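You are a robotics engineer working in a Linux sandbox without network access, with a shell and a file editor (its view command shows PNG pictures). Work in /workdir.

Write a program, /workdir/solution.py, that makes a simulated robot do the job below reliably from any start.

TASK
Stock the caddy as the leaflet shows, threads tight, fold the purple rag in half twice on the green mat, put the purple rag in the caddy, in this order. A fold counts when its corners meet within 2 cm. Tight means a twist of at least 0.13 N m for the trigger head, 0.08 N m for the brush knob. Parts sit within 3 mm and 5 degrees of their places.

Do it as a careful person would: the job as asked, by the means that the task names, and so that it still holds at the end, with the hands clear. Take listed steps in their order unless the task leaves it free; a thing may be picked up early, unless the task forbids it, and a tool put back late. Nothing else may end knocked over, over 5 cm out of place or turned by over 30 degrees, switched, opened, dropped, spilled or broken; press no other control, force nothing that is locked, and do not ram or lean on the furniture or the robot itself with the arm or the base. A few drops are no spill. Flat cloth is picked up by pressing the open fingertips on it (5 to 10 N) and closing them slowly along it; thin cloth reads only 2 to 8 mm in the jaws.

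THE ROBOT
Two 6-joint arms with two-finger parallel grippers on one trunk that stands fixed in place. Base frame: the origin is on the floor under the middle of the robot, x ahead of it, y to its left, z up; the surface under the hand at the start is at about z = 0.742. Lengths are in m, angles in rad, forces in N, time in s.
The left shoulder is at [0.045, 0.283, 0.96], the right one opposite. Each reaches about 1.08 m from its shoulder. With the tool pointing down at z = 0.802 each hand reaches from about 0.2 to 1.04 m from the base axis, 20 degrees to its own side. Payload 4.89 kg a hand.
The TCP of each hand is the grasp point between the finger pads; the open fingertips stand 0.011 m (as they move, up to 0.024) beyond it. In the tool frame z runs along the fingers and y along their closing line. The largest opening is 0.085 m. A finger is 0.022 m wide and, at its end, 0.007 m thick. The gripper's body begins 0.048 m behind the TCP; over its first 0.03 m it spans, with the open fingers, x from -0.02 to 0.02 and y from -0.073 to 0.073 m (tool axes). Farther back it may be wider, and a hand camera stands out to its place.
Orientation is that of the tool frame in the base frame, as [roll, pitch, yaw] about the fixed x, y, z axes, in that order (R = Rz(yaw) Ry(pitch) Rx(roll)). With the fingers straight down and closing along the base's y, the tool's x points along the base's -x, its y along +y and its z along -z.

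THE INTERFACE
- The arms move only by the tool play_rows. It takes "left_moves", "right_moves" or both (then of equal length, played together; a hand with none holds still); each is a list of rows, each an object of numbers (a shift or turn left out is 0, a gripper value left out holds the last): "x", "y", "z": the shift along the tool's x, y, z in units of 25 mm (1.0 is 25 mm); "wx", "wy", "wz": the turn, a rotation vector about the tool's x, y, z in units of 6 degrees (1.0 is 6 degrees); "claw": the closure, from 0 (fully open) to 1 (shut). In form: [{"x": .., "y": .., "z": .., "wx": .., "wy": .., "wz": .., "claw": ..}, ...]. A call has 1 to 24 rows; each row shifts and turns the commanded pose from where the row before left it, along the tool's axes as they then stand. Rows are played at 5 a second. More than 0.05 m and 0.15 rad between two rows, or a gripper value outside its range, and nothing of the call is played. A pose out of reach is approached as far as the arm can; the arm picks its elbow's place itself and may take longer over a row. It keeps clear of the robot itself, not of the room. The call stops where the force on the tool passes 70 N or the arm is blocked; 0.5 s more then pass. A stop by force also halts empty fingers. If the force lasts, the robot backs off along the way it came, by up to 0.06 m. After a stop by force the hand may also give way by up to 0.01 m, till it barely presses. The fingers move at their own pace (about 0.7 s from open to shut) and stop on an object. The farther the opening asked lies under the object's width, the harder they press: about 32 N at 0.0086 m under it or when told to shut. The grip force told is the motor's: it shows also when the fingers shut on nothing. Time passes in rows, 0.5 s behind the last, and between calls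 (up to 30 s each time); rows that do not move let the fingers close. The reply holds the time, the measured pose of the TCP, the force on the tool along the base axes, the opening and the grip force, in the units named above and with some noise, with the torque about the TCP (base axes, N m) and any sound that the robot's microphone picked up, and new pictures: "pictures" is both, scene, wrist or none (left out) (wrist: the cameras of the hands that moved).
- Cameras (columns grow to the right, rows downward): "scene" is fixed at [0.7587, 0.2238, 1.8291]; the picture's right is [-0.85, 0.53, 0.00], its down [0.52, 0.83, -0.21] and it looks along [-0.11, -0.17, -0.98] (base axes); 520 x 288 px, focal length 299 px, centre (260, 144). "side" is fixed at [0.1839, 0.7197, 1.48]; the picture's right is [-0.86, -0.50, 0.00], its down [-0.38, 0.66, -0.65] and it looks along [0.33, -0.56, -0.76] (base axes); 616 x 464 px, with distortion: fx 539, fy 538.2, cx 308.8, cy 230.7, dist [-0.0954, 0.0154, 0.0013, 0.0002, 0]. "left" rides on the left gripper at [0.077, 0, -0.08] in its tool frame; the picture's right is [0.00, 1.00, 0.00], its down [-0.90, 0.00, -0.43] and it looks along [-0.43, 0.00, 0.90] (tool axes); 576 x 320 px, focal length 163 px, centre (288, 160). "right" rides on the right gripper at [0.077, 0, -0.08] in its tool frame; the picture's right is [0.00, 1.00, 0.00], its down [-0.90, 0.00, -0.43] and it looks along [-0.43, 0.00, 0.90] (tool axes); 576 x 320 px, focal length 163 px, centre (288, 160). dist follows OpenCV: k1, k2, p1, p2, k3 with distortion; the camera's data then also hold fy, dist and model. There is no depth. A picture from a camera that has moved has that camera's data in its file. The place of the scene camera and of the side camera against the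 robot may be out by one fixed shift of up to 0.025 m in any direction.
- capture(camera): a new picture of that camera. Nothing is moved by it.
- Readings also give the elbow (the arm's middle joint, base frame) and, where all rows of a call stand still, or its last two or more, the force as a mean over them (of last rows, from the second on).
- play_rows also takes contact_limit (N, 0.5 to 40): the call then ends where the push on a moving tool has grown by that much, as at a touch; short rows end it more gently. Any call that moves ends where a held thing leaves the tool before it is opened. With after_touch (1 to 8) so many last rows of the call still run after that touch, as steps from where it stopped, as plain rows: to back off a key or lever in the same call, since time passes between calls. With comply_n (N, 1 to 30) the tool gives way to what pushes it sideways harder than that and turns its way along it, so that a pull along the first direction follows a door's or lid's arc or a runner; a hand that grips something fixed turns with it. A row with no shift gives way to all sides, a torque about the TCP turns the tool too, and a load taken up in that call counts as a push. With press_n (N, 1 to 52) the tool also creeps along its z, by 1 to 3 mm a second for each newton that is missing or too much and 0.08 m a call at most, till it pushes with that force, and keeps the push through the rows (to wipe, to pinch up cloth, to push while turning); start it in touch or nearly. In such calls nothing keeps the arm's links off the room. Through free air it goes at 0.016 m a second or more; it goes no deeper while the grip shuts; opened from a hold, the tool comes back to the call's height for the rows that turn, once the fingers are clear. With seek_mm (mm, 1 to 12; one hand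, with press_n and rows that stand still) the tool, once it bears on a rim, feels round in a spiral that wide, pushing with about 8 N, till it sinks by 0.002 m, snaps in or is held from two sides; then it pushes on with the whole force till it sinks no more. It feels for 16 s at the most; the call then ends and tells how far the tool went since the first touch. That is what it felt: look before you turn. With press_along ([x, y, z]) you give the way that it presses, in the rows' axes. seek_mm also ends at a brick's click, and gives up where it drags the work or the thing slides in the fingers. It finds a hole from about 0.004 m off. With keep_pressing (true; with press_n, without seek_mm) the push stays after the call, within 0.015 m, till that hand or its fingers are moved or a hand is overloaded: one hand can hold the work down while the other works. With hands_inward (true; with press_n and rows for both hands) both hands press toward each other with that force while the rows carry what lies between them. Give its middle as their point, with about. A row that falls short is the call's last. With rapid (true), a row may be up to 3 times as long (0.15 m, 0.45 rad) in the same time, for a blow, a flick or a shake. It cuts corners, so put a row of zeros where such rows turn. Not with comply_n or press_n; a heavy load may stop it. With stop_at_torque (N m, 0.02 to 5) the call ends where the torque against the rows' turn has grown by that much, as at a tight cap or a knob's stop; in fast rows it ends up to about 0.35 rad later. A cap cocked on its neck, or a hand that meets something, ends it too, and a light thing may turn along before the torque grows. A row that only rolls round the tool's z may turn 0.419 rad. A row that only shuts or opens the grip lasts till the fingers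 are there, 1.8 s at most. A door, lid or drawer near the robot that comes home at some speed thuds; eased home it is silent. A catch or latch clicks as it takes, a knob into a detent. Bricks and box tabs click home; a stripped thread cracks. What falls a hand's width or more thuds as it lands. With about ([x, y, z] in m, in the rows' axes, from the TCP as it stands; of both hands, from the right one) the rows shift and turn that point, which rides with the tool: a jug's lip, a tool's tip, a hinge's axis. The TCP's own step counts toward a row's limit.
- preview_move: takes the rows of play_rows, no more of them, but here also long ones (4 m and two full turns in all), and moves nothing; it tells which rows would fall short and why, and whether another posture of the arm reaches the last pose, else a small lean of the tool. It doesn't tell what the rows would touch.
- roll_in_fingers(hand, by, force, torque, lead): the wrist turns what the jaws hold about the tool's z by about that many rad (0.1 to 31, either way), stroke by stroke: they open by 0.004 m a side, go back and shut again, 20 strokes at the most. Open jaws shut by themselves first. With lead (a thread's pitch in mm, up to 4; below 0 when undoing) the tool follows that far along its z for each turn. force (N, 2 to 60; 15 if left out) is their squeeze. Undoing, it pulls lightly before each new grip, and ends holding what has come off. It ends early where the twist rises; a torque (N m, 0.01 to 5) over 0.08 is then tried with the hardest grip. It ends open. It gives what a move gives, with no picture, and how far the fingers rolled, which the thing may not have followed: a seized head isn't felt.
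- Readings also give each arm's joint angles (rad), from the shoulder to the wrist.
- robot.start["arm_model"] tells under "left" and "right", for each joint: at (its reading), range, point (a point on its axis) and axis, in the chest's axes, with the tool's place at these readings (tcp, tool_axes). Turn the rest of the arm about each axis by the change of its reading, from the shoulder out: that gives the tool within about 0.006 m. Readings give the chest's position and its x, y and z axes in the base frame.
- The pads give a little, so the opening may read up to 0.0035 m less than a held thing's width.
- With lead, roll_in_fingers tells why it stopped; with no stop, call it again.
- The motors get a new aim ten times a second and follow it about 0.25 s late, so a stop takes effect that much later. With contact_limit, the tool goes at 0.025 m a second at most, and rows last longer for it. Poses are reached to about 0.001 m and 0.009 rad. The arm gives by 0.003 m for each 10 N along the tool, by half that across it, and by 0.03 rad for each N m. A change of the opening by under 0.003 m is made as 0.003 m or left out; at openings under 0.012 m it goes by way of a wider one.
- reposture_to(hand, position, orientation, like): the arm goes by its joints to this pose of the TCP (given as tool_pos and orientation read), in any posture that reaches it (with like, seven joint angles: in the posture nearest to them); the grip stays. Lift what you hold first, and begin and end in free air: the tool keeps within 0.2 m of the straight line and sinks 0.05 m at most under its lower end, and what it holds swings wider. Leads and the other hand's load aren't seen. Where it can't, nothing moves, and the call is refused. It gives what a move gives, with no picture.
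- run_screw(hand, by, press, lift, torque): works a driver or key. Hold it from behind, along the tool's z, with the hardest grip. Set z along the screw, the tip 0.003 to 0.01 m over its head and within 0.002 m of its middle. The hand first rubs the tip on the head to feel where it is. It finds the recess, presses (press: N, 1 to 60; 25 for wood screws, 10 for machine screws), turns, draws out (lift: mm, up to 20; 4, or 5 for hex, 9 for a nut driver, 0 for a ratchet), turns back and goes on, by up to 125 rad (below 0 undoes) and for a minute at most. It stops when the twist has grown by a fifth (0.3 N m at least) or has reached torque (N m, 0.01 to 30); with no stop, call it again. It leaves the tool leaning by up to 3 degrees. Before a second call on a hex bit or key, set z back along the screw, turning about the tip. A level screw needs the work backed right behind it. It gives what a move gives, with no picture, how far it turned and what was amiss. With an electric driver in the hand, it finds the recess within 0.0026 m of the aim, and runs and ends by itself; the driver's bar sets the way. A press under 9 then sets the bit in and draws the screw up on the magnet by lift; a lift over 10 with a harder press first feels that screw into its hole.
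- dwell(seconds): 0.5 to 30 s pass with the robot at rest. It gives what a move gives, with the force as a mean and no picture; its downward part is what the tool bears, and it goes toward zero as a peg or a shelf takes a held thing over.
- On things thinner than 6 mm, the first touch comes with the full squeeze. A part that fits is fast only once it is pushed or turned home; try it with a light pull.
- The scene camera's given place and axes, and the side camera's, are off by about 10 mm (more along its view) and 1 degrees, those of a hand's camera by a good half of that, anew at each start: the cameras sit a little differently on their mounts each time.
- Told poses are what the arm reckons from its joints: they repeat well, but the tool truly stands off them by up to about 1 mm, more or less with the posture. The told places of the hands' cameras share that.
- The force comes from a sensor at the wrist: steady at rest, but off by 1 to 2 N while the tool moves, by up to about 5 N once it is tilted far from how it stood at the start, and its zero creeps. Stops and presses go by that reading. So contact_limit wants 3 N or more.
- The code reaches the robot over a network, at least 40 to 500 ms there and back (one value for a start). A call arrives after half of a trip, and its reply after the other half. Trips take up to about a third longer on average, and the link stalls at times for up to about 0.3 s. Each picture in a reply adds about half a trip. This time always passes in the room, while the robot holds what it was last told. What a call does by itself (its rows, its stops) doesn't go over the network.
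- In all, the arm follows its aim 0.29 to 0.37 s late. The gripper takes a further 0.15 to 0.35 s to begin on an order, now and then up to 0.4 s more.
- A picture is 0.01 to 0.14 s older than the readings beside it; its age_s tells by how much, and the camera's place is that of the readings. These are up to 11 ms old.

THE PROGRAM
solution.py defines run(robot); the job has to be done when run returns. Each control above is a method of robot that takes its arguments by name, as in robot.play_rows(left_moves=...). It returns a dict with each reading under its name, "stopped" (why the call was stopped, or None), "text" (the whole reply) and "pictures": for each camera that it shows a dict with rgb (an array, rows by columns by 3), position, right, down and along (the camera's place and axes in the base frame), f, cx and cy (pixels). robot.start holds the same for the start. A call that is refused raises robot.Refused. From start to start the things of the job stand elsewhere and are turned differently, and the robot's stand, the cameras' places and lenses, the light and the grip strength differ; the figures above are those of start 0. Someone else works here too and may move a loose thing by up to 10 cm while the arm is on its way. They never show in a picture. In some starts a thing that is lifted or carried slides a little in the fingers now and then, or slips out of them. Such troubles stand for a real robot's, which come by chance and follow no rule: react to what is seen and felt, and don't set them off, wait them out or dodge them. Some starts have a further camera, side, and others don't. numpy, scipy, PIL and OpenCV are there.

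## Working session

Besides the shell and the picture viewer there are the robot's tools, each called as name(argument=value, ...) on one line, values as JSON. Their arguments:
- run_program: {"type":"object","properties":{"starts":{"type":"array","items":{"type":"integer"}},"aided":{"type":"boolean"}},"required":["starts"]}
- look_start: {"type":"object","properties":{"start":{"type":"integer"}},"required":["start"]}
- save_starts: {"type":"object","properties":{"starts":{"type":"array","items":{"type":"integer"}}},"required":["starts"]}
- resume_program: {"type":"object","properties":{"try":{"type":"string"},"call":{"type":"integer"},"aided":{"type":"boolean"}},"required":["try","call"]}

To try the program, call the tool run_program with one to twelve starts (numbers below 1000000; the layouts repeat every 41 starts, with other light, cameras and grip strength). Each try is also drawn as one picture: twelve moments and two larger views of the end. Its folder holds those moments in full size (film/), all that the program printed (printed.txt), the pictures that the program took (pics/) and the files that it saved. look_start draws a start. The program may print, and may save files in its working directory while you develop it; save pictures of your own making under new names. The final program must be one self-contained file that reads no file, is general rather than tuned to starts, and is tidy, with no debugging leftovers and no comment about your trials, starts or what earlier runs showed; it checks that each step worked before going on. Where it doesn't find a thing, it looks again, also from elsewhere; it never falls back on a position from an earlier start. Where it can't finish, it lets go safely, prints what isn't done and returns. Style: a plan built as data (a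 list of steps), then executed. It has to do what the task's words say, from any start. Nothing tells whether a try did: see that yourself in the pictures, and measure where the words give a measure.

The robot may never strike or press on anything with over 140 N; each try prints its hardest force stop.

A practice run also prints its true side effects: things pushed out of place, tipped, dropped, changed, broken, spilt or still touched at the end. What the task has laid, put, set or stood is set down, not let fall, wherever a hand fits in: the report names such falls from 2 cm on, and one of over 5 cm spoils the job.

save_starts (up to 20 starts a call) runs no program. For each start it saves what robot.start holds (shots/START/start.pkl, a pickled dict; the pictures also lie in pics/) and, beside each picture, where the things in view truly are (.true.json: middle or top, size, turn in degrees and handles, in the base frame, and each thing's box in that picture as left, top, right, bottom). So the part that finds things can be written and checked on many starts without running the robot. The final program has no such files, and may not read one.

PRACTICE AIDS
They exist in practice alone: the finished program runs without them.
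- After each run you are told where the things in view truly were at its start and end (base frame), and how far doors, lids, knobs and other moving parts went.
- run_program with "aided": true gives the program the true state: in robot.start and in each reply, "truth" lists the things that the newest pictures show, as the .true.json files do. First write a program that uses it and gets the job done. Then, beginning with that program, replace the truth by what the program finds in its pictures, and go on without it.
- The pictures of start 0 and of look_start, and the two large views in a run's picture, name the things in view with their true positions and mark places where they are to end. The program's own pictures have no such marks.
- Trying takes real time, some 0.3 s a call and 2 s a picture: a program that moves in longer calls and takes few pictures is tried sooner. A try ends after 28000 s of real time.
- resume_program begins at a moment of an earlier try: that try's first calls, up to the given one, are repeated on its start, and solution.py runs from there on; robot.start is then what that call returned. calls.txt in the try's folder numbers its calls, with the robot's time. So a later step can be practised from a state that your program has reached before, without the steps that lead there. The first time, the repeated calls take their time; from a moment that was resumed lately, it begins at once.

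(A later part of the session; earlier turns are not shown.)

```bash
cd /workdir; ls runs | grep '^030'; cat tools/cg.sh; cat tools/lg.sh; wc -l src/*.py; export OMP_NUM_THREADS=1 OPENBLAS_NUM_THREADS=1; python tools/t41.py 030 1 2>&1 | head -50
```

```text
030_start292
030_start298
030_start299
030_start300
030_start303
030_start305
030_start306
030_start307
030_start309
030_start312
030_start320
030_start325
#!/bin/bash
# compact cloth log: cg.sh run [n] [skip]
awk '/===== spread/{f=1} f' runs/$1/dev.txt | grep -v "check\|found\| hem \|=====\|slack" | sed 's/  */ /g; s/^ *[0-9]* #[0-9]* //; s/d01,12,23,30,02,13 //; s/area [0-9.]* //; s/, / /g; s/\. / /g; s/\.\]/]/g; s/\[ /[/g; s/lean/ln/g; s/\(pinch [lr]\)[a-z]*/\1/; s/\(dz [-0-9.]*\) .*/\1/; s/\(\.[0-9][0-9]\)[0-9]\{5,\}/\1/; s/ 0.742//; s/true-seen.*//; s/; the commanded.*//' | awk '{v=$1; $1=""; if($0!=last && $0!=last2){ if($2=="rag"||$2=="spread"||$2=="fold"||$2=="stow"||$2=="TROUBLE") printf "\n%s%s",v,$0; else printf " |%s",$0}; last2=last; last=$0} END{print ""}' | sed 's/measures/m/g; s/\[292 276\] [0-9.]*//; s/| m \[[0-9 ]*\] *\(|\|$\)/\1/' | tail -n +$((${3:-0}+2)) | head -${2:-30} | cut -c1-210
#!/bin/bash
# lg.sh run from-pattern [n]
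awk -v p="$2" '$0~p{f=1} f' runs/$1/dev.txt | grep -v "found .* n10" | sed 's/  */ /g; s/ tilt 0\/0//g; s/merit /m/; s/score /s/; s/; the commanded.*//' | cut -c1-${4:-150} | head -${3:-40}
    32 src/00_head.py
    97 src/10_geometry.py
   268 src/20_arm.py
   113 src/30_shapes.py
    34 src/35_models.py
   266 src/40_vision.py
   114 src/42_kinds.py
   260 src/45_find.py
   164 src/50_bench.py
   162 src/55_planner.py
   247 src/60_stock.py
   114 src/65_rag.py
   458 src/70_cloth.py
    52 src/90_main.py
  2381 total
```

```bash
cd /workdir; cat src/70_cloth.py
```

```text
# ---------------------------------------------------------------- handling cloth

FINGERTIPS = 0.024
LEANS = np.radians(sorted(range(-30, 31, 5), key=abs))
HALF_TURNS = (0.0, math.pi)
ANY_TURN = (*HALF_TURNS, math.pi / 2, -math.pi / 2)


def tips(point, facing, wrist=UP):
    """The pose of the fingertips at a point, with the camera looking along facing and the wrist in this direction from them."""
    return Pose(point, swing(UP, unit(wrist)) @ fingers_down(bearing(facing)))


def scooped(pose, wide, opening):
    """The pose of a tipped hand once its fingers have closed from wide to this opening.

    The upper finger stays where it presses on the cloth, and the lower one sweeps in along the mat, so that it gets every layer.
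    """
    slope = pose.R[2, 1]
    lower = -np.sign(round(slope, 2))
    steeper = math.asin(abs(slope) * (wide + FINGER) / (max(opening, 0.02) + FINGER)) - math.asin(abs(slope))
    R = turn(steeper * unit(np.cross(UP, lower * pose.R[:, 1]))) @ pose.R
    before, now = ([0, -lower * (width + FINGER) / 2, finger_reach(width)] for width in (wide, max(opening, 0.009)))
    return Pose(pose(before) - R @ now, R)


@dataclass
class Gesture:
    """A way for the fingertips of one hand, as tool poses, and how awkward it is.

    All along it the hand is turned about the fingers by the same twist.
    """
    cost: float
    arm: Arm
    twist: float
    poses: list


class ClothRoom(Room):
    """The room round the hands once nothing stands on the mat but the known things, and the rag as last seen."""

    def __init__(self, bench):
        super().__init__(bench)
        self.rag = bench.rag
        self.clutter = self.clutter[MAT.depth(self.mat.local(self.clutter) * [1, 1, 0]) > 0.015]

    def fits(self, arm, pose, opening):
        lowest = min(pose(solid.vertices)[:, 2].min() for solid in gripper_shape(opening).solids[4:])
        if not (arm.kin.reaches(pose, 0.012) and self.admits(arm, pose, 0.03) and lowest > TABLE + 0.025):
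            return False
        known, clutter = self.gaps(pose.raised(0.005), opening)
        return known.min() > 0.004 and clutter.min() > 0

    def poised(self, arm, tip, opening, earlier, biting):
        """The tool with its fingertips at this pose, leaning about the closing line as little as reach and room allow: (lean, pose).

        Leaning fingers take the cloth with their lower corner, so the first of the earlier leans tells where they hold it.
        """
        for lean in LEANS:
            corner = np.clip(0.04 * (*earlier, lean)[0], -0.009, 0.009)
            pose = tip @ Pose(R=turn([0, lean, 0])) @ Pose([corner, 0, -FINGERTIPS])
            if self.fits(arm, pose, opening) and (not biting or self.fits(arm, scooped(pose, opening, 0.012), 0.012)):
                return lean, pose
        return math.inf, None

    def gestures(self, arm, way, opening, twists=HALF_TURNS, layers=0):
        """The gestures by which this arm can go this way; with layers, it begins by taking so many at the rag's edge."""
        found = []
        for twist in twists:
            first, *further = (tip @ Pose(R=yawed(twist)) for tip in way)
            leans, poses = [], []
            for tip in (self.rag.bite(first, opening, layers) if layers else first, *further):
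                lean, pose = self.poised(arm, tip, opening, leans, layers and not poses)
                if not pose or poses and abs(arm.kin.solve(pose)[1] - arm.kin.solve(poses[-1])[1]) > math.pi:
                    break
                leans.append(lean), poses.append(pose)
            else:
                cost = 2 * abs(leans[0]) + np.abs(leans).max() + 0.15 * (twist != 0) + 0.4 * abs(math.sin(twist))
                found.append(Gesture(cost, arm, twist, poses))
        return found

    def together(self, ways, opening, twists=HALF_TURNS, layers=0):
        """The easiest gestures for these ways, one for each arm, that keep the hands apart; None if there are none."""
        def apart(a, b):
            hand = gripper_shape(opening)
            return all(hand.depth(p.local(q(hand.surface[::3]))).min() > 0.03 for p, q in zip(a.poses, b.poses))

        choices = itertools.product(*(self.gestures(arm, way, opening, twists, layers) for arm, way in ways.items()))
        choices = sorted(choices, key=awkwardness)
        return next((choice for choice in choices if len(choice) == 1 or apart(*choice)), None)


def awkwardness(gestures):
    return sum(gesture.cost for gesture in gestures) if gestures else math.inf


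def perform(body, gestures, first=0, last=None, step=0.02):
    """Go through a stretch of these gestures together."""
    if not body.move({gesture.arm: gesture.poses[first:last] for gesture in gestures}, step=step):
        raise Trouble(f"a hand was stopped with the rag ({body.readings['stopped']})")


def gather(arm, goal, force):
    """Come down at this pose, press the open fingertips on the cloth, and close them slowly along it."""
    arm.move(goal.raised(0.024), goal.raised(-0.008), step=0.004, contact_limit=4)
    wide = arm.opening
    for _ in range(3):
        openings = [*np.linspace(arm.opening, 0, 2 + int(arm.opening / 0.0055)), 0, 0]
        start, *poses = (scooped(goal, wide, opening) for opening in openings)
        rows = [dict(row, claw=float(1 - opening / FULL_OPENING)) for row, opening in zip(arm.rows(poses, start), openings[1:])]
        if arm.play([{"x": 0.0}] * 2 + rows, press_n=force, press_along=(-arm.pose.R[2]).tolist()):
            break
    trace("pinch", arm, goal)  #D


def pinch(body, gestures, opening, force=7, least=0.0012, middle=None):
    """Take the cloth where these gestures begin; given the rag's middle, fingers that miss try again farther in."""
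    goals, claw = {gesture.arm: gesture.poses[0] for gesture in gestures}, 1 - opening / FULL_OPENING
    body.park(*(arm for arm in body.arms if arm not in goals))
    body.play({arm: [{"claw": claw}] for arm in goals})
    body.travel({arm: goal.raised(0.028) for arm, goal in goals.items()})
    for arm, goal in goals.items():
        gather(arm, goal, force)
        if arm.opening < least and middle is not None:
            inward = unit(goal.R[:, 1] * [1, 1, 0]) * np.sign(goal.local(middle)[1])
            goal = goal.turned(swing(goal.R[:, 1], unit(goal.R[:, 1] * [1, 1, 0])), goal.p).shifted(0.017 * inward)
            arm.move(arm.pose.raised(0.028), goal.raised(0.028))
            arm.set_opening(opening)
            gather(arm, goal, force + 3)
        if arm.opening < least:
            release(body, list(goals), opening)
            raise Trouble(f"the {arm.side} hand didn't get hold of the rag")
        arm.load = Load("rag", 0.0006)


def release(body, arms, opening):
    """Open these hands, and draw the fingers back along themselves."""
    for arm in arms:
        arm.load = None
    body.play({arm: [{"claw": 1 - opening / FULL_OPENING}] for arm in arms})
    body.move({arm: [arm.kin.pulled_in(arm.pose.shifted(-0.05 * arm.pose.axis))] for arm in arms}, step=0.015)


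def pat(bench, edge, side):
    """Press down the rag's corner that faces these directions, where a hand can get at it."""
    body, way = bench.body, [tips(bench.rag.corner(edge, side) - 0.015 * (edge + side) + 0.01 * UP, -side)]
    room = ClothRoom(bench)
    for gesture in min((room.together({arm: way}, 0.0, ANY_TURN) for arm in body.arms), key=awkwardness) or ():
        arm, goal = gesture.arm, gesture.poses[0]
        body.park(body.other(arm))
        arm.set_opening(0)
        arm.travel(goal.raised(0.035))
        arm.move(goal.raised(-0.004), step=0.004, contact_limit=5)
        arm.move(goal.raised(0.05), step=0.015)
        arm.look(); trace("patted")  #D


def laying(place, side):
    """The way of the hand that holds the hanging rag by its left (side 1) or right (-1) corner, and lays it down along a place's x."""
    return [place @ tips(np.array([ahead, 0.125 * side, height]), -(side or 1) * LEFT)
            for ahead, height in ((-0.155, 0.31), (-0.175, 0.275), (-0.135, 0.25), (-0.007, 0.131), (0.12, 0.012))]


def drape(bench, arm):
    """Lay the rag out on the mat from wherever one hand holds it; a second hand lets go first."""
    body, other = bench.body, bench.body.other(arm)
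    if other.load:
        release(body, [other], 0.03)
    if arm.pose.p[2] > TABLE + 0.07:
        body.park(other)
        way = laying(work_place(bench), 0)
        gestures = ClothRoom(bench).together({arm: [way[0].raised(0.06), *way[2:]]}, 0.035, ANY_TURN)
        if gestures:
            arm.travel(gestures[0].poses[0])
            perform(body, gestures)
        else:
            arm.move(arm.pose.at_height(TABLE + 0.04), step=0.005, contact_limit=5)
    release(body, [arm], 0.035)


def work_place(bench):
    """The place and turn on the mat at which the rag is easiest to lay out and to fold."""
    room, body, (width, length) = ClothRoom(bench), bench.body, RAG_SIDES
    rated = [(9.0, bench.mat.shifted(-0.28 * LEFT))]
    for yaw, aside in itertools.product(np.radians([0, 15, 28]), np.arange(-0.28, -0.03, 0.02)):
        if yaw and min(cost for cost, _ in rated) < 0.3 + yaw:
            break
        nearest = min(-0.003, MAT.vertices[:, 0].min() + 0.012 + (length * math.cos(yaw) + width * math.sin(yaw)) / 2)
        place = bench.mat @ Pose([max(nearest, min(0.64 - bench.mat.p[0], 0.018)), aside, 0], yawed(yaw))
        flat, halved = (Outline.planned(place @ Pose(AHEAD * (part - length) / 2), part + 0.016, width) for part in (length, length / 2))
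        free = np.linalg.norm(np.maximum(abs(place.local(room.known))[:, :2] - [length / 2, width / 2], 0), axis=1).min()
        if free > 0.02 and MAT.depth(bench.mat.local(flat.points)).max() < 0.005:
            cost = awkwardness(room.together({body.left: laying(place, 1)[::2], body.right: laying(place, -1)[::2]}, 0.035))
            for fold, room.rag in ((FIRST_FOLD, flat), (SECOND_FOLD, halved)):
                cost += awkwardness(fold.choose(room, body, -place.R[:, 0])[0])
            rated.append((cost + 0.005 / free + 0.2 * abs(place.p[1]) + yaw / 2, place))
    return min(rated, key=lambda item: item[0])[1]


def lies_folded(bench, rag, times, slack=0.0):
    """Whether the rag lies flat on the mat or, if it has been folded so many times, with its layers edge on edge."""
    if times > len(bench.folds) or MAT.depth(bench.mat.local(rag.points)).max() > 0.018 + slack:
        return False
    if not times:
        return any(rag.measures(AHEAD, size, 0.014 + slack, np.array([0.014, 0.014]) + slack) for size in (RAG_SIDES, RAG_SIDES[::-1]))
    toward, size = bench.folds[times - 1]
    return rag.measures(toward, size, 0.012 + slack, np.array([0.011, 0.013]) + slack)


class RagStep:
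    """A step with the rag; after a trouble it begins with empty hands, and with the caddy seen afresh."""

    def recover(self, bench):
        free_hands(bench)
        bench.see_caddy(bench.things[caddy].middle)


class Spread(RagStep):
    """Lay the rag out flat: take both ends of one side, let it hang, pull that side taut, and draw it down over the mat."""
    opening, least = 0.047, 2.2

    def __str__(self):
        return "spread the rag on the mat"

    def do(self, bench):
        rag = look_at_rag(bench)
        for _ in range(3):
            folds, bench.folds = [toward for toward, _ in bench.folds], []
            room = ClothRoom(bench)
            if lies_folded(bench, rag, 0) and FIRST_FOLD.choose(room, bench.body, -AHEAD)[0]:
                return
            place = work_place(bench)
            hems = sorted((hem for hem in rag.hems() if hem[0] > self.least and len(folds) < 2), key=lambda hem: -hem[0])
            gestures = self.choose(bench, room, hems[:5], place)
            trace("spread", place.p, place.yaw, gestures)  #D
            if gestures:
                self.lay_out(bench, gestures, rag, place.R[:, 1])
            elif not (hems and self.draw_near(bench, room, rag, bench.mat([-0.13, bench.mat.local(place.p)[1] - 0.03, 0]))):
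                self.shake_out(bench, room, rag, sum(folds, np.zeros(3)))
            bench.rag = Outline.planned(place, *RAG_SIDES[::-1])
            rag = look_at_rag(bench)
        if not lies_folded(bench, rag, 0):
            raise Trouble("the rag doesn't lie flat")

    def choose(self, bench, room, hems, place):
        """The gestures for the likeliest side that both hands can get at; grips that were tried before count against it."""
        rated, left = [], place.R[:, 1]
        for likelihood, ends in hems:
            ends.sort(key=lambda end: -end[0] @ (LEFT + 0.3 * AHEAD))
            ways = {}
            for arm, side, (point, along) in zip(bench.body.arms, (1, -1), ends):
                lay = laying(place, side)
                hang = lay[0].shifted(-side * 0.025 * left)
                halfway = tips((point + hang.p) / 2 + 0.07 * UP, along - 1.05 * side * left)
                ways[arm] = [tips(point, along), tips(point + 0.05 * UP, along), halfway, hang, *lay]
            gestures = room.together(ways, self.opening, ANY_TURN, 1)
            tried = sum(norm(miss.p - point) < 0.04 for miss in bench.misses for point, _ in ends)
            rated += [(likelihood - 0.4 * awkwardness(gestures) - 0.2 * tried, gestures)] if gestures else []
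            trace("   hem %.2f" % likelihood, ends[0][0][:2], ends[1][0][:2], awkwardness(gestures), tried)  #D
        rating, gestures = max(rated, key=lambda item: item[0], default=(0, None))
        return gestures if rating > self.least else None

    def lay_out(self, bench, gestures, rag, left):
        body = bench.body
        bench.misses += [gesture.poses[0] for gesture in gestures]
        pinch(body, gestures, self.opening, middle=rag.middle)
        perform(body, gestures, 1, 2)
        perform(body, gestures, 2, 4, step=0.03)
        body.play({arm: [{"x": 0.0}] * 3 for arm in body.arms})
        body.move({arm: [arm.pose.shifted(side * 0.06 * left)] for arm, side in zip(body.arms, (1, -1))}, step=0.004, contact_limit=3)
        for gesture, side in zip(gestures, (1, -1)):
            slack = (gesture.arm.pose.p - gesture.poses[4].p) @ left - side * 0.003
            gesture.poses = [gesture.arm.kin.pulled_in(pose.shifted(slack * left)) for pose in gesture.poses]
            trace("   slack", round(slack * 1000))  #D
        perform(body, gestures, 5)
        release(body, body.arms, 0.034)

    def draw_near(self, bench, room, rag, goal):
        """Slide a rag that lies on the mat far from the goal there, by its nearer half; tells whether it did."""
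        start = rag.middle + 0.025 * unit(goal - rag.middle)
        if norm(start - goal) < 0.11 or floor_under(start, bench.others()) > TABLE:
            return False
        way = [tips(point, np.cross(UP, goal - start)) for point in (start, start + 0.015 * UP, goal + 0.012 * UP)]
        gestures = min((room.together({arm: way}, 0.05, ANY_TURN) for arm in bench.body.arms), key=awkwardness)
        if gestures:
            pinch(bench.body, gestures, 0.05, middle=rag.middle)
            perform(bench.body, gestures, 1)
            release(bench.body, [gestures[0].arm], 0.05)
        return bool(gestures)

    def shake_out(self, bench, room, rag, open_side):
        """Lift the rag by its top layer, near a corner and toward the open side of any folds, and lay it down anew."""
        random, points = np.random.default_rng(len(bench.misses)), rag.points[::8] - rag.middle
        for point in sorted(points, key=lambda point: random.normal(0, 0.015) - norm(point) - point @ open_side):
            inward = -unit(point)
            point = rag.middle + point + 0.04 * inward
            way = [tips(point * [1, 1, 0] + UP * (floor_under(point, bench.others()) + height), inward) for height in (0, 0.06, 0.15)]
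            gestures = min((room.together({arm: way}, self.opening, ANY_TURN) for arm in bench.body.arms), key=awkwardness)
            if gestures:
                bench.misses.append(gestures[0].poses[0])
                pinch(bench.body, gestures, self.opening, middle=rag.middle)
                perform(bench.body, gestures, 1)
                return drape(bench, gestures[0].arm)
        raise Trouble("no hand can get at the rag")


@dataclass
class Fold(RagStep):
    """A fold in half: the first by both hands toward the robot, the second by one hand across it.

    The fingers take the edge this far from its free corner, with one of them just outside it. They let go short of the
    other edge and a little above it, since the cloth unrolls from them.
    """
    number: int
    opening: float
    inset: float
    short: float
    above: float
    let_go: float

    def __str__(self):
        return f"fold the rag the {('first', 'second')[self.number - 1]} time"

    def spot(self, rag, edge, side):
        """A point by the corner between the edge and the side that face these directions."""
        return rag.corner(edge, side) - edge * self.short - side * self.inset

    def arc(self, start, end, toward, side, lean):
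        return [tips(start + (end - start) * (1 - math.cos(math.pi * t)) / 2 + UP * (0.085 * math.sin(math.pi * t) + self.above * t),
                     -side, UP + toward * math.tan(lean * t)) for t in np.linspace(0, 1, 13)]

    def choose(self, room, body, front):
        """The easiest gestures for this fold, its direction, and the side at which each hand works."""
        rated, rag, left = [], room.rag, np.cross(room.rag.axis(front), UP)
        if self.number == 1:
            options = [(toward, {body.left: np.cross(toward, UP), body.right: np.cross(UP, toward)}, 1 - toward @ front)
                       for toward in rag.axes if toward @ front > 0.5]
        else:
            options = [(toward, {arm: rag.axis(front)}, 0.3 * (toward @ left < 0) + 0.05 * (arm is body.left))
                       for toward in (left, -left) for arm in body.arms]
        for lean, (toward, sides, extra) in itertools.product((0.6, 0.45, 0.3), options):
            extra += 0.6 - lean
            if all(cost > extra for cost, *_ in rated):
                ways = {arm: self.arc(*(self.spot(rag, edge, side) for edge in (-toward, toward)), toward, side, lean) for arm, side in sides.items()}
                gestures = room.together(ways, self.opening, layers=self.number)
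                rated.append((awkwardness(gestures) + extra, gestures, toward, sides))
        return min(rated, key=lambda item: item[0])[1:]

    def dragged(self, bench, rag, toward, sides):
        """How far the pinch has dragged the corners that the hands aim at, as seen from the way there."""
        now, across, drags = rag_outline(bench, [arm.look() for arm in sides], LAYER * self.number), np.cross(UP, toward), []
        for side in sides.values():
            before = rag.corner(toward, side)
            near = now.points[np.linalg.norm(now.points - before, axis=1) < 0.06] if now else []
            drags.append(Outline(near).corner(toward, side) - before if len(near) > 20 else np.zeros(3))
            trace("drag", drags[-1] @ toward, drags[-1] @ across, before + drags[-1])  #D
        aside = across * np.clip(np.mean(drags, 0) @ across, -0.015, 0.015)
        return [toward * np.clip(drag @ toward, -0.02, 0.02) + aside for drag in drags]

    def do(self, bench):
        """Fold; after a trouble the fingers take a deeper bite."""
        more = 0.007 * (bench.troubles[str(self)] % 3)
        replace(self, opening=self.opening + more, short=self.short + more).fold(bench)

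    def fold(self, bench):
        body, rag = bench.body, look_at_rag(bench, self.number)
        if not lies_folded(bench, rag, self.number - 1, slack=0.004):
            raise Undone("the rag no longer lies ready")
        gestures, toward, sides = self.choose(ClothRoom(bench), body, bench.folds[0][0] if self.number > 1 else -AHEAD)
        trace("fold", toward, gestures)  #D
        if not gestures:
            raise Undone("the hands can't get at the rag's edge")
        bench.folds[self.number - 1:] = [(toward, rag.spans(toward).mean(1) * [0.5, 1])]
        pinch(body, gestures, self.opening)
        perform(body, gestures, 1, 7)
        for gesture, drag in zip(gestures, self.dragged(bench, rag, toward, sides)):
            gesture.poses[7:] = [pose.shifted(drag * min(1.0, (i + 1) / 4)) for i, pose in enumerate(gesture.poses[7:])]
        perform(body, gestures, 7)
        release(body, list(sides), self.let_go)
        bench.rag = Outline(rag.points + toward * RAG_SIDES.mean() / 4)
        if not lies_folded(bench, look_at_rag(bench, 2 ** self.number), self.number):
            raise Trouble("the corners don't meet")
        if self.number > 1:
            pat(bench, toward, *sides.values())


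FIRST_FOLD = Fold(1, opening=0.045, inset=0.012, short=0.038, above=0.014, let_go=0.025)
SECOND_FOLD = Fold(2, opening=0.047, inset=0.045, short=0.036, above=0.022, let_go=0.025)


@dataclass
class Stow(RagStep):
    """Carry the folded rag by all its open edges, and lay it in the tray, which has this middle and size in the caddy."""
    middle: tuple
    size: tuple

    def __str__(self):
        return "put the rag in the caddy"

    def ways(self, bench, rag, turned):
        """The ways to take the rag up, and to lay it down with its open edges facing this direction."""
        front, edge = (rag.axis(toward) for toward, _ in bench.folds)
        start = rag.corner(edge, front) - 0.03 * front - 0.026 * edge
        taking = [tips(start - back * edge + height * UP, -front, UP + lean * edge) for back, height, lean in ((0, 0, 0), (0.03, 0.1, 0.21), (0.06, 0.19, 0.21))]
        spin = swing(edge, turned) if edge @ turned > -0.99 else yawed(bearing(turned) - bearing(edge))
        end = bench.things[caddy].pose(self.middle) + 0.033 * turned + 0.043 * spin @ front
        laying_in = [Pose(end - back * turned + height * UP, spin @ taking[-1].R) for back, height in ((0.11, 0.19), (0.11, 0.125), (0.07, 0.09), (0, 0.016))]
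        return taking, laying_in

    def choose(self, bench, rag):
        room, rated = ClothRoom(bench), []
        for arm, quarter in itertools.product(bench.body.arms, range(4)):
            turned = heading(bench.things[caddy].pose.yaw + quarter * math.pi / 2)
            taking, laying_in = self.ways(bench, rag, turned)
            for twist in HALF_TURNS:
                gestures = room.gestures(arm, taking, 0.063, [twist], 4) + room.gestures(arm, laying_in, 0.05, [twist])
                if len(gestures) == 2:
                    rolls = [arm.kin.solve(gesture.poses[0])[1] for gesture in gestures]
                    gap = min(next(room.gaps(pose, 0.05))[2:].min() for pose in gestures[1].poses)
                    rated.append((awkwardness(gestures) + 0.05 * abs(rolls[1] - rolls[0]) - 20 * gap + 0.5 * (quarter == 3), gestures))
        if not rated:
            raise Undone("no hand can carry the rag from there to the caddy")
        return min(rated, key=lambda item: item[0])[1]

    def holds_rag(self, bench):
        """Look into the caddy, and tell whether the rag lies folded in its tray."""
        views = bench.see_caddy(bench.things[caddy].pose(self.middle))
        rag = rag_outline(bench, views, self.middle[2] + 3 * LAYER)
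        bench.rag = rag or bench.rag
        trace("rag", rag)  #D
        inside = rag and (abs(bench.things[caddy].pose.local(rag.points) - self.middle)[:, :2] < np.array(self.size) / 2 + 0.006).all()
        return bool(inside) and rag.measures(AHEAD, [RAG_SIDES.mean() / 2] * 2, 0.03, (0.04, 0.04), 0.85)

    def do(self, bench):
        if self.holds_rag(bench):
            return
        body, rag = bench.body, look_at_rag(bench, 4)
        if not lies_folded(bench, rag, 2, slack=0.005):
            raise Undone("the rag no longer lies folded")
        taking, laying_in = self.choose(bench, rag)
        trace("stow", [taking, laying_in])  #D
        arm, known = taking.arm, bench.things[caddy].pose
        pinch(body, [taking], 0.063, force=12, least=0.004)
        perform(body, [taking], 1)
        arm.load.hang = 0.15
        arm.travel(arm.kin.pulled_in(arm.aloft(laying_in.poses[0])))
        if bench.caddy_moved(arm.look()):
            moved = bench.things[caddy].pose @ known.inverse()
            laying_in.poses = [arm.kin.pulled_in(moved @ pose) for pose in laying_in.poses]
            arm.travel(arm.kin.pulled_in(arm.aloft(laying_in.poses[0])))
        perform(body, [laying_in])
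        release(body, [arm], 0.05)
        if not self.holds_rag(bench):
            raise Trouble("the rag doesn't lie folded in the caddy")
        spin = yawed(laying_in.poses[-1].yaw - taking.poses[-1].yaw)
        pat(bench, *(bench.rag.axis(spin @ toward) for toward, _ in bench.folds))
```

```bash
cd /workdir; export OMP_NUM_THREADS=1 OPENBLAS_NUM_THREADS=1; python tools/t41.py 30 1 2>&1 | head -50; python tools/t41.py 30 2 | head -30; cat tools/t41.py; diff bak/src_029/70_cloth.py src/70_cloth.py | head -150
```

```text
1 30_299 x0.68 ln3/3  4.4/2.9 4.8/3.6 d-10,15 d-27,15 v126 top28 [273 55 272 62 280 276] z[5 3 28 12]
1 30_299 x0.68 ln2/2  9.2/3.1 6.4/4.0
1 30_300 x0.67 ln3/3  5.6/3.5 6.9/3.4 d-13,-7 d-4,-8 v113 top22 [268 68 274 65 281 276] z[19 10 5 11]
1 30_300 x0.69 ln2/2  5.6/2.4 5.2/3.1 d-8,3 d-14,2 v143 top32 [275 95 276 48 288 280] z[19 14 2 8]
1 30_300 x0.69 ln3/3  0.0/2.9 T
1 30_303 x0.83 ln3/3  7.6/4.5 5.6/3.3 d-36,-23 d-4,-24 v115 top30 [276 63 269 55 284 273] z[6 2 16 10]
1 30_303 x0.82 ln2/2  0.0/2.7 T
1 30_303 x0.87 ln3/3  0.0/2.8 T
1 30_305 x0.69 ln3/3  6.5/2.0 5.6/3.0 d-3,-2 d0,-0 v83 top17 [276 19 275 16 275 277] z[4 2 3 3]
1 30_306 x0.83 ln6/3  4.5/3.5 5.1/2.9 d-36,-18 d0,0 v104 top30 [276 62 272 45 287 271] z[4 3 14 11]
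1 30_306 x0.83 ln2/2  3.5/3.2 2.9/4.0 d0,0 d-52,6 v123 top25 [277 61 271 75 244 316] z[6 3 19 15]
1 30_306 x0.82 ln3/3  3.5/3.5 5.1/2.5 d-45,-24 d0,0 v146 top27 [269 63 277 55 264 294] z[14 16 2 2]
1 30_309 x0.75 ln3/3  3.7/3.0 5.6/3.4 d-37,-22 d-3,-20 v119 top28 [275 69 272 41 283 274] z[3 2 19 12]
1 30_309 x0.76 ln2/2  4.7/3.3 0.0/2.9 T
1 30_309 x0.75 ln3/3  6.5/2.9 0.0/2.9 T
1 30_309 x0.74 ln3/3  4.0/3.1 6.8/3.2 d-1,11 d-18,12 v152 top24 [276 82 271 66 281 286] z[2 2 24 14]
1 30_320 x0.78 ln3/3  5.0/3.1 5.0/3.3 d-4,-2 d0,0 v146 top17 [277 14 275 14 273 280] z[2 2 1 2]
2 30_305 x0.46 ln6 [16, 19] 8.7/4.4 d-2,2 v88 top52 [24 24 16 17 20 31] z[2 25 16 3]
2 30_320 x0.53 ln6 [14, 14] 9.2/3.4 d-6,3 v151 top40 [23 21 18 15 26 23] z[2 24 13 2]
import re,glob,sys
rows=[]
for f in sorted(glob.glob('runs/0%s_*/dev.txt'%sys.argv[1])):
    L=open(f).read().split('\n'); step=''
    for i,l in enumerate(L):
        if '=====' in l: step=l.split('=====')[1]
        m=re.search(r' v(\d+) fold \[(.*?)\] (.*)',l)
        if m and 'NONE' not in l:
            n=1 if 'first' in step else 2; out=[]; before=[x for x in L[:i] if ' rag [' in x][-1]
            for k in L[i+1:i+9]:
                k=re.sub(' +',' ',k)
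                if 'pinch' in k: out.append('%s/%s'%re.search(r'w (\S+) dz (\S+)',k).groups())
                elif 'drag' in k: out.append('d%s,%s'%re.search(r'drag (\S+) (\S+)',k).groups())
                elif ' rag [' in k:
                    d=re.search(r'top (\d+) d01\S+ \[(.*?)\] cz \[(.*?)\]',k); out.append('v%s top%s [%s] z[%s]'%(re.search(r' v(\d+)',k)[1],d[1],d[2].replace(',',''),d[3].replace('.','').strip()) if d else ''); break
                elif 'TROUBLE' in k: out.append('T'); break
            b=re.search(r'd01\S+ \[(.*?)\]',before); b=sorted(map(int,b[1].split(',')))[:2] if b and n==2 else ''
            at=re.findall(r'lean(\d+) c\S+ at \[ *(\S+)',m[3])
            rows.append((n,f[6:8]+'_'+f[14:17],'x%.2f'%float(at[0][1]),'ln'+'/'.join(a[0] for a in at),b,*out))
for r in sorted(rows,key=lambda r:r[:2]):
    if str(r[0]) in sys.argv[2]: print(*r)
15a16,28
> def scooped(pose, wide, opening):
>     """The pose of a tipped hand once its fingers have closed from wide to this opening.
> 
>     The upper finger stays where it presses on the cloth, and the lower one sweeps in along the mat, so that it gets every layer.
>     """
>     slope = pose.R[2, 1]
>     lower = -np.sign(round(slope, 2))
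>     steeper = math.asin(abs(slope) * (wide + FINGER) / (max(opening, 0.02) + FINGER)) - math.asin(abs(slope))
>     R = turn(steeper * unit(np.cross(UP, lower * pose.R[:, 1]))) @ pose.R
>     before, now = ([0, -lower * (width + FINGER) / 2, finger_reach(width)] for width in (wide, max(opening, 0.009)))
>     return Pose(pose(before) - R @ now, R)
> 
> 
36c49,56
<     def poised(self, arm, tip, opening, earlier):
---
>     def fits(self, arm, pose, opening):
>         lowest = min(pose(solid.vertices)[:, 2].min() for solid in gripper_shape(opening).solids[4:])
>         if not (arm.kin.reaches(pose, 0.012) and self.admits(arm, pose, 0.03) and lowest > TABLE + 0.025):
>             return False
>         known, clutter = self.gaps(pose.raised(0.005), opening)
>         return known.min() > 0.004 and clutter.min() > 0
> 
>     def poised(self, arm, tip, opening, earlier, biting):
44,48c64,65
<             lowest = min(pose(solid.vertices)[:, 2].min() for solid in gripper_shape(opening).solids[4:])
<             if arm.kin.reaches(pose, 0.012) and self.admits(arm, pose, 0.03) and lowest > TABLE + 0.025:
<                 known, clutter = self.gaps(pose.raised(0.005), opening)
<                 if known.min() > 0.004 and clutter.min() > 0:
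<                     return lean, pose
---
>             if self.fits(arm, pose, opening) and (not biting or self.fits(arm, scooped(pose, opening, 0.012), 0.012)):
>                 return lean, pose
58c75
<                 lean, pose = self.poised(arm, tip, opening, leans)
---
>                 lean, pose = self.poised(arm, tip, opening, leans, layers and not poses)
90a108
>     wide = arm.opening
92,94c110,113
<         openings = np.linspace(arm.opening, 0, 2 + int(arm.opening / 0.0055))[1:]
<         rows = [{"x": 0.0}] * 2 + [{"claw": float(1 - opening / FULL_OPENING)} for opening in (*openings, 0, 0)]
<         if arm.play(rows, press_n=force, press_along=(-arm.pose.R[2]).tolist()):
---
>         openings = [*np.linspace(arm.opening, 0, 2 + int(arm.opening / 0.0055)), 0, 0]
>         start, *poses = (scooped(goal, wide, opening) for opening in openings)
>         rows = [dict(row, claw=float(1 - opening / FULL_OPENING)) for row, opening in zip(arm.rows(poses, start), openings[1:])]
>         if arm.play([{"x": 0.0}] * 2 + rows, press_n=force, press_along=(-arm.pose.R[2]).tolist()):
126a146,159
> def pat(bench, edge, side):
>     """Press down the rag's corner that faces these directions, where a hand can get at it."""
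>     body, way = bench.body, [tips(bench.rag.corner(edge, side) - 0.015 * (edge + side) + 0.01 * UP, -side)]
>     room = ClothRoom(bench)
>     for gesture in min((room.together({arm: way}, 0.0, ANY_TURN) for arm in body.arms), key=awkwardness) or ():
>         arm, goal = gesture.arm, gesture.poses[0]
>         body.park(body.other(arm))
>         arm.set_opening(0)
>         arm.travel(goal.raised(0.035))
>         arm.move(goal.raised(-0.004), step=0.004, contact_limit=5)
>         arm.move(goal.raised(0.05), step=0.015)
>         arm.look(); trace("patted")  #D
> 
> 
154c187
<     for yaw, aside in itertools.product(np.radians([0, 20, 40]), np.arange(-0.28, -0.03, 0.02)):
---
>     for yaw, aside in itertools.product(np.radians([0, 15, 28]), np.arange(-0.28, -0.03, 0.02)):
157,159c190,192
<         nearest = MAT.vertices[:, 0].min() + 0.012 + (length * math.cos(yaw) + width * math.sin(yaw)) / 2
<         place = bench.mat @ Pose([max(nearest, min(0.64 - bench.mat.p[0], 0.03)), aside, 0], yawed(yaw))
<         flat, halved = (Outline(place(oblong(share * length + 0.016, width, 0, ((share - 1) * length / 2, 0)))) for share in (1, 0.5))
---
>         nearest = min(-0.003, MAT.vertices[:, 0].min() + 0.012 + (length * math.cos(yaw) + width * math.sin(yaw)) / 2)
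>         place = bench.mat @ Pose([max(nearest, min(0.64 - bench.mat.p[0], 0.018)), aside, 0], yawed(yaw))
>         flat, halved = (Outline.planned(place @ Pose(AHEAD * (part - length) / 2), part + 0.016, width) for part in (length, length / 2))
161c194
<         if free > 0.02 and MAT.depth(bench.mat.local(flat.points)).max() < MM:
---
>         if free > 0.02 and MAT.depth(bench.mat.local(flat.points)).max() < 0.005:
169c202
< def lies_folded(bench, rag, times):
---
> def lies_folded(bench, rag, times, slack=0.0):
171c204
<     if times > len(bench.folds) or MAT.depth(bench.mat.local(rag.points)).max() > 0.012:
---
>     if times > len(bench.folds) or MAT.depth(bench.mat.local(rag.points)).max() > 0.018 + slack:
174c207
<         return any(rag.measures(AHEAD, size, 0.014, (0.014, 0.014)) for size in (RAG_SIDES, RAG_SIDES[::-1]))
---
>         return any(rag.measures(AHEAD, size, 0.014 + slack, np.array([0.014, 0.014]) + slack) for size in (RAG_SIDES, RAG_SIDES[::-1]))
176c209
<     return rag.measures(toward, size, 0.012, (0.011, 0.013))
---
>     return rag.measures(toward, size, 0.012 + slack, np.array([0.011, 0.013]) + slack)
189c222
<     opening = 0.045
---
>     opening, least = 0.047, 2.2
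195c228
<         rag, bench.folds = look_at_rag(bench), []
---
>         rag = look_at_rag(bench)
196a230
>             folds, bench.folds = [toward for toward, _ in bench.folds], []
201c235,236
<             gestures = self.choose(bench, room, rag, place)
---
>             hems = sorted((hem for hem in rag.hems() if hem[0] > self.least and len(folds) < 2), key=lambda hem: -hem[0])
>             gestures = self.choose(bench, room, hems[:5], place)
205,207c240,242
<             elif not self.draw_near(bench, room, rag, bench.mat([-0.13, bench.mat.local(place.p)[1] - 0.03, 0])):
<                 self.shake_out(bench, room, rag)
<             bench.rag = Outline(place(oblong(*RAG_SIDES, 0)))
---
>             elif not (hems and self.draw_near(bench, room, rag, bench.mat([-0.13, bench.mat.local(place.p)[1] - 0.03, 0]))):
>                 self.shake_out(bench, room, rag, sum(folds, np.zeros(3)))
>             bench.rag = Outline.planned(place, *RAG_SIDES[::-1])
212c247
<     def choose(self, bench, room, rag, place):
---
>     def choose(self, bench, room, hems, place):
215c250
<         for likelihood, ends in sorted(rag.hems(), key=lambda hem: -hem[0])[:5]:
---
>         for likelihood, ends in hems:
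228c263
<         return gestures if rating > 2.2 else None
---
>         return gestures if rating > self.least else None
258,265c293,300
<     def shake_out(self, bench, room, rag):
<         """Lift the rag by one hand, near its edge, and lay it down anew."""
<         random = np.random.default_rng(len(bench.misses))
<         for point in sorted(rag.points[::15], key=lambda point: random.normal(0, 0.02) - norm(point - rag.middle)):
<             inward = unit(rag.middle - point)
<             point = (point + 0.025 * inward) * [1, 1, 0] + UP * floor_under(point, bench.others())
<             way = [tips(point + height * UP, inward) for height in (0, 0.06, 0.15)]
<             gestures = min((room.together({arm: way}, self.opening, ANY_TURN, 1) for arm in bench.body.arms), key=awkwardness)
---
>     def shake_out(self, bench, room, rag, open_side):
>         """Lift the rag by its top layer, near a corner and toward the open side of any folds, and lay it down anew."""
>         random, points = np.random.default_rng(len(bench.misses)), rag.points[::8] - rag.middle
>         for point in sorted(points, key=lambda point: random.normal(0, 0.015) - norm(point) - point @ open_side):
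>             inward = -unit(point)
>             point = rag.middle + point + 0.04 * inward
>             way = [tips(point * [1, 1, 0] + UP * (floor_under(point, bench.others()) + height), inward) for height in (0, 0.06, 0.15)]
>             gestures = min((room.together({arm: way}, self.opening, ANY_TURN) for arm in bench.body.arms), key=awkwardness)
291c326
```

```bash
cd /workdir; cat src/65_rag.py; cat src/90_main.py
```

```text
# ---------------------------------------------------------------- seeing the rag

RAG_SIDES = np.array([0.276, 0.292])
LAYER = 0.004
BITE_GAP, PRESSED_LAYER, FINGER = 0.0065, 0.00275, 0.007
AHEAD, LEFT = heading(0), heading(math.pi / 2)


class Outline:
    """An outline on the table, counter-clockwise, with the axes of the least rectangle round it."""

    def __init__(self, points, views=()):
        self.points, flat = points * [1, 1, 0] + UP * TABLE, points[:, :2].astype(np.float32)
        self.views, self.area = views, cv2.contourArea(flat)
        middle, _, degrees = cv2.minAreaRect(flat)
        self.middle, self.axes = np.r_[middle, TABLE], [heading(math.radians(degrees + 90 * i)) for i in range(4)]

    @classmethod
    def planned(cls, place, length, width):
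        corners = place(oblong(length, width, 0))
        return cls(np.vstack([np.linspace(a, b, 60, endpoint=False) for a, b in zip(corners, np.roll(corners, -1, 0))]))

    def axis(self, toward):
        return max(self.axes, key=lambda axis: axis @ toward)

    def corner(self, a, b):
        """Where the sides that face the directions a and b meet."""
        apex = self.points[(self.points @ (a + b)).argmax()]
        near = self.points[np.linalg.norm(self.points - apex, axis=1) < 0.025] - apex
        return apex + a * (near @ a).max() + b * (near @ b).max()

    def spans(self, toward):
        """Its length along the axis nearest to this direction, and across that, each at both ends."""
        a = self.axis(toward)
        b = np.cross(UP, a)
        return np.array([[(self.corner(u, side) - self.corner(-u, side)) @ u for side in (v, -v)] for u, v in ((a, b), (b, a))])

    def measures(self, toward, size, under, over, fill=0.93):
        """Whether it is a rectangle of this size, along this direction and across, within these bounds."""
        spans = self.spans(toward)
        excess = spans - np.array(size)[:, None]
        trace("    measures", (spans * 1000).round().ravel(), (np.array(size) * 1000).round(), round(self.area / spans.mean(1).prod(), 3))  #D
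        return (excess > -under).all() and (excess < np.array(over)[:, None]).all() and self.area > fill * spans.mean(1).prod()

    def bite(self, tip, opening, layers):
        """The upright fingertips, moved along their closing line till one stands outside the nearer edge, and tipped to bring it low."""
        local = tip.local(self.points)
        crossings = np.r_[local[abs(local[:, 0]) < 0.012, 1], 1.0]
        nearest = crossings[abs(crossings).argmin()]
        if abs(nearest) > opening:
            return tip
        outward = np.sign(nearest) * tip.R[:, 1]
        edge = (np.sign(nearest) * crossings[abs(crossings - nearest) < 0.012]).max()
        tipped = swing(UP, UP * (opening + FINGER) + outward * PRESSED_LAYER * layers)
        return Pose(tip.p + outward * (edge + BITE_GAP - opening / 2), tipped @ tip.R)

    def hems(self):
        """Stretches between two sharp corners that may be one side of the rag, likelier where the stripes run out across them.

        Gives (likelihood, both ends); an end is a point a little inside the corner and the way in which the side leaves it.
        """
        def smooth(values, width):
            return ndimage.gaussian_filter1d(values, width, axis=0, mode="wrap")

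        points = smooth(self.points, 1.5)
        steps = np.linalg.norm(points - np.roll(points, 1, 0), axis=1)
        ahead, behind = (unit(np.roll(points, -reach, 0) - points) for reach in (12, -12))
        sharp = np.arctan2(np.cross(ahead, behind)[:, 2], -(ahead * behind).sum(1))
        inward = np.cross(UP, unit(ahead - behind))
        shades = np.stack([sample(view.light, view.project(points + 0.01 * inward + LAYER * UP)) for view in self.views], 1)
        ripple = smooth(abs(smooth(shades, 1) - smooth(shades, 2)).mean(1), 5)
        striped = np.minimum(ripple / np.percentile(ripple, 75), 1)
        corners = np.flatnonzero((sharp == ndimage.maximum_filter1d(sharp, 21, mode="wrap")) & (sharp > 0.5))
        found = []
        for i, j in itertools.permutations(corners, 2):
            stretch = (i + np.arange(1, (j - i) % len(points))) % len(points)
            length, bends = steps[stretch].sum(), (sharp[np.intersect1d(stretch, corners)] ** 2).sum()
            if 0.2 < length < 0.35 and norm(points[j] - points[i]) > 0.17:
                ends = [(points[k] + 0.022 * inward[k], unit(points[(k + way) % len(points)] - points[k])) for k, way in ((i, 22), (j, -22))]
                likelihood = np.minimum(sharp[[i, j]], 1.4).sum() + 2 * striped[stretch].mean() - 0.4 * bends - 12 * abs(length - 0.265)
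                found.append((likelihood, ends))
        return found


def rag_outline(bench, views, height):
    """The outline of the largest purple patch, taken to lie at this height over the table; None if there is none."""
    plan = bench.mat(plan_grid(*[np.arange(low - 0.12, high, 0.002) for low, high in BENCH.T], height))
    for view, thing in itertools.product(views, bench.others()):
        view.labels[view.silhouette(thing.shape, thing.pose, 2) & ~view.mask("purple")] = UNSEEN
    mask = mostly(views, plan, lambda view: view.mask("purple")).astype(np.uint8)
    for operation in (cv2.MORPH_CLOSE, cv2.MORPH_OPEN):
        mask = cv2.morphologyEx(mask, operation, np.ones((3, 3)))
    contours = cv2.findContours(mask, cv2.RETR_EXTERNAL, cv2.CHAIN_APPROX_NONE)[0]
    outline = max((Outline(plan[contour[:, 0, 1], contour[:, 0, 0]], views) for contour in contours), key=lambda it: it.area, default=None)
    return outline if outline and outline.area > 0.005 else None


def look_at_rag(bench, layers=1):
    """The rag's outline, seen by both hands from right above it; if it isn't there, the whole bench is searched."""
    for attempt in range(5):
        if bench.rag:
            middle, goals = bench.rag.middle, {}
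            for arm, aside in zip(bench.body.arms, (0.13, -0.13)):
                goals[arm] = arm.kin.pulled_in(Pose(middle + LEFT * aside + UP * 0.29, fingers_down()), 0.015)
            bench.body.travel(goals)
            bench.rag = rag_outline(bench, [arm.look() for arm in bench.body.arms], LAYER * max(1, 0.7 * layers))
            trace("rag", bench.rag)  #D
            if bench.rag and norm(bench.rag.middle - middle) < 0.05:
                return bench.rag
        if not bench.rag:
            bench.rag = rag_outline(bench, bench.tour(-0.025 * (attempt % 3)), LAYER)
    raise Trouble("the rag is not to be found")


# ---------------------------------------------------------------- the job

PLAN = [
    Survey(),
    Stock(bottle, (-0.066, 0.1012, 0.005), rims=(0.0375,)),
    Stock(tube, (-0.066, 0.1012, 0.013), rims=(0.12,)),
    Stock(trigger, (-0.066, 0.1012, 0.12), rims=(0.021, 0.013), sleeve=True, thread=Thread(length=0.0065, degrees=737, twist=0.22)),
    Stock(brush, (0.0048, 0.1012, 0.005), rims=(0.013,)),
    Stock(knob, (0.0048, 0.1012, 0.0385), rims=(0.0125,), sleeve=True, thread=Thread(length=0.0075, degrees=2160, twist=0.15)),
    Stock(handle, (0.07, 0.1012, 0.005), rims=(0.043,)),
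    Stock(roll, (0.07, 0.1012, 0.085), rims=(0.0705,), sleeve=True),
    Stock(cover, (0.07, 0.1012, 0.0865), rims=(0.075,), sleeve=True),
    Spread(),
    FIRST_FOLD,
    SECOND_FOLD,
    Stow(middle=(0, -0.042, 0.005), size=(0.194, 0.2)),
]
ATTEMPTS = 6
TIME_LIMIT = 3000


def carry_out(bench, plan):
    """Do the steps in order, trying each again after a trouble; gives those that are left undone."""
    at, troubled = 0, False
    while at < len(plan) and bench.troubles[str(plan[at])] < ATTEMPTS and bench.body.readings["clock"] < TIME_LIMIT:
        step = plan[at]
        trace("=====", step)  #D
        try:
            if troubled:
                step.recover(bench)
            step.do(bench)
            at, troubled = at + 1, False
        except Trouble as trouble:
            print(f"{step}: {trouble}")
            trace("TROUBLE", trouble)  #D
            bench.troubles[str(step)] += 1
            at, troubled = (at - 1, False) if isinstance(trouble, Undone) else (at, True)
    return plan[at:]


def run(robot):
    bench = Bench(Body(robot))
    dev_begin(bench)  #D
    left_over = carry_out(bench, PLAN)
    try:
        free_hands(bench)
        bench.body.park(*bench.body.arms)
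    except Trouble as trouble:
        print(f"clear the hands: {trouble}")
    print("not done: " + "; ".join(map(str, left_over)) if left_over else "the job is done")
```

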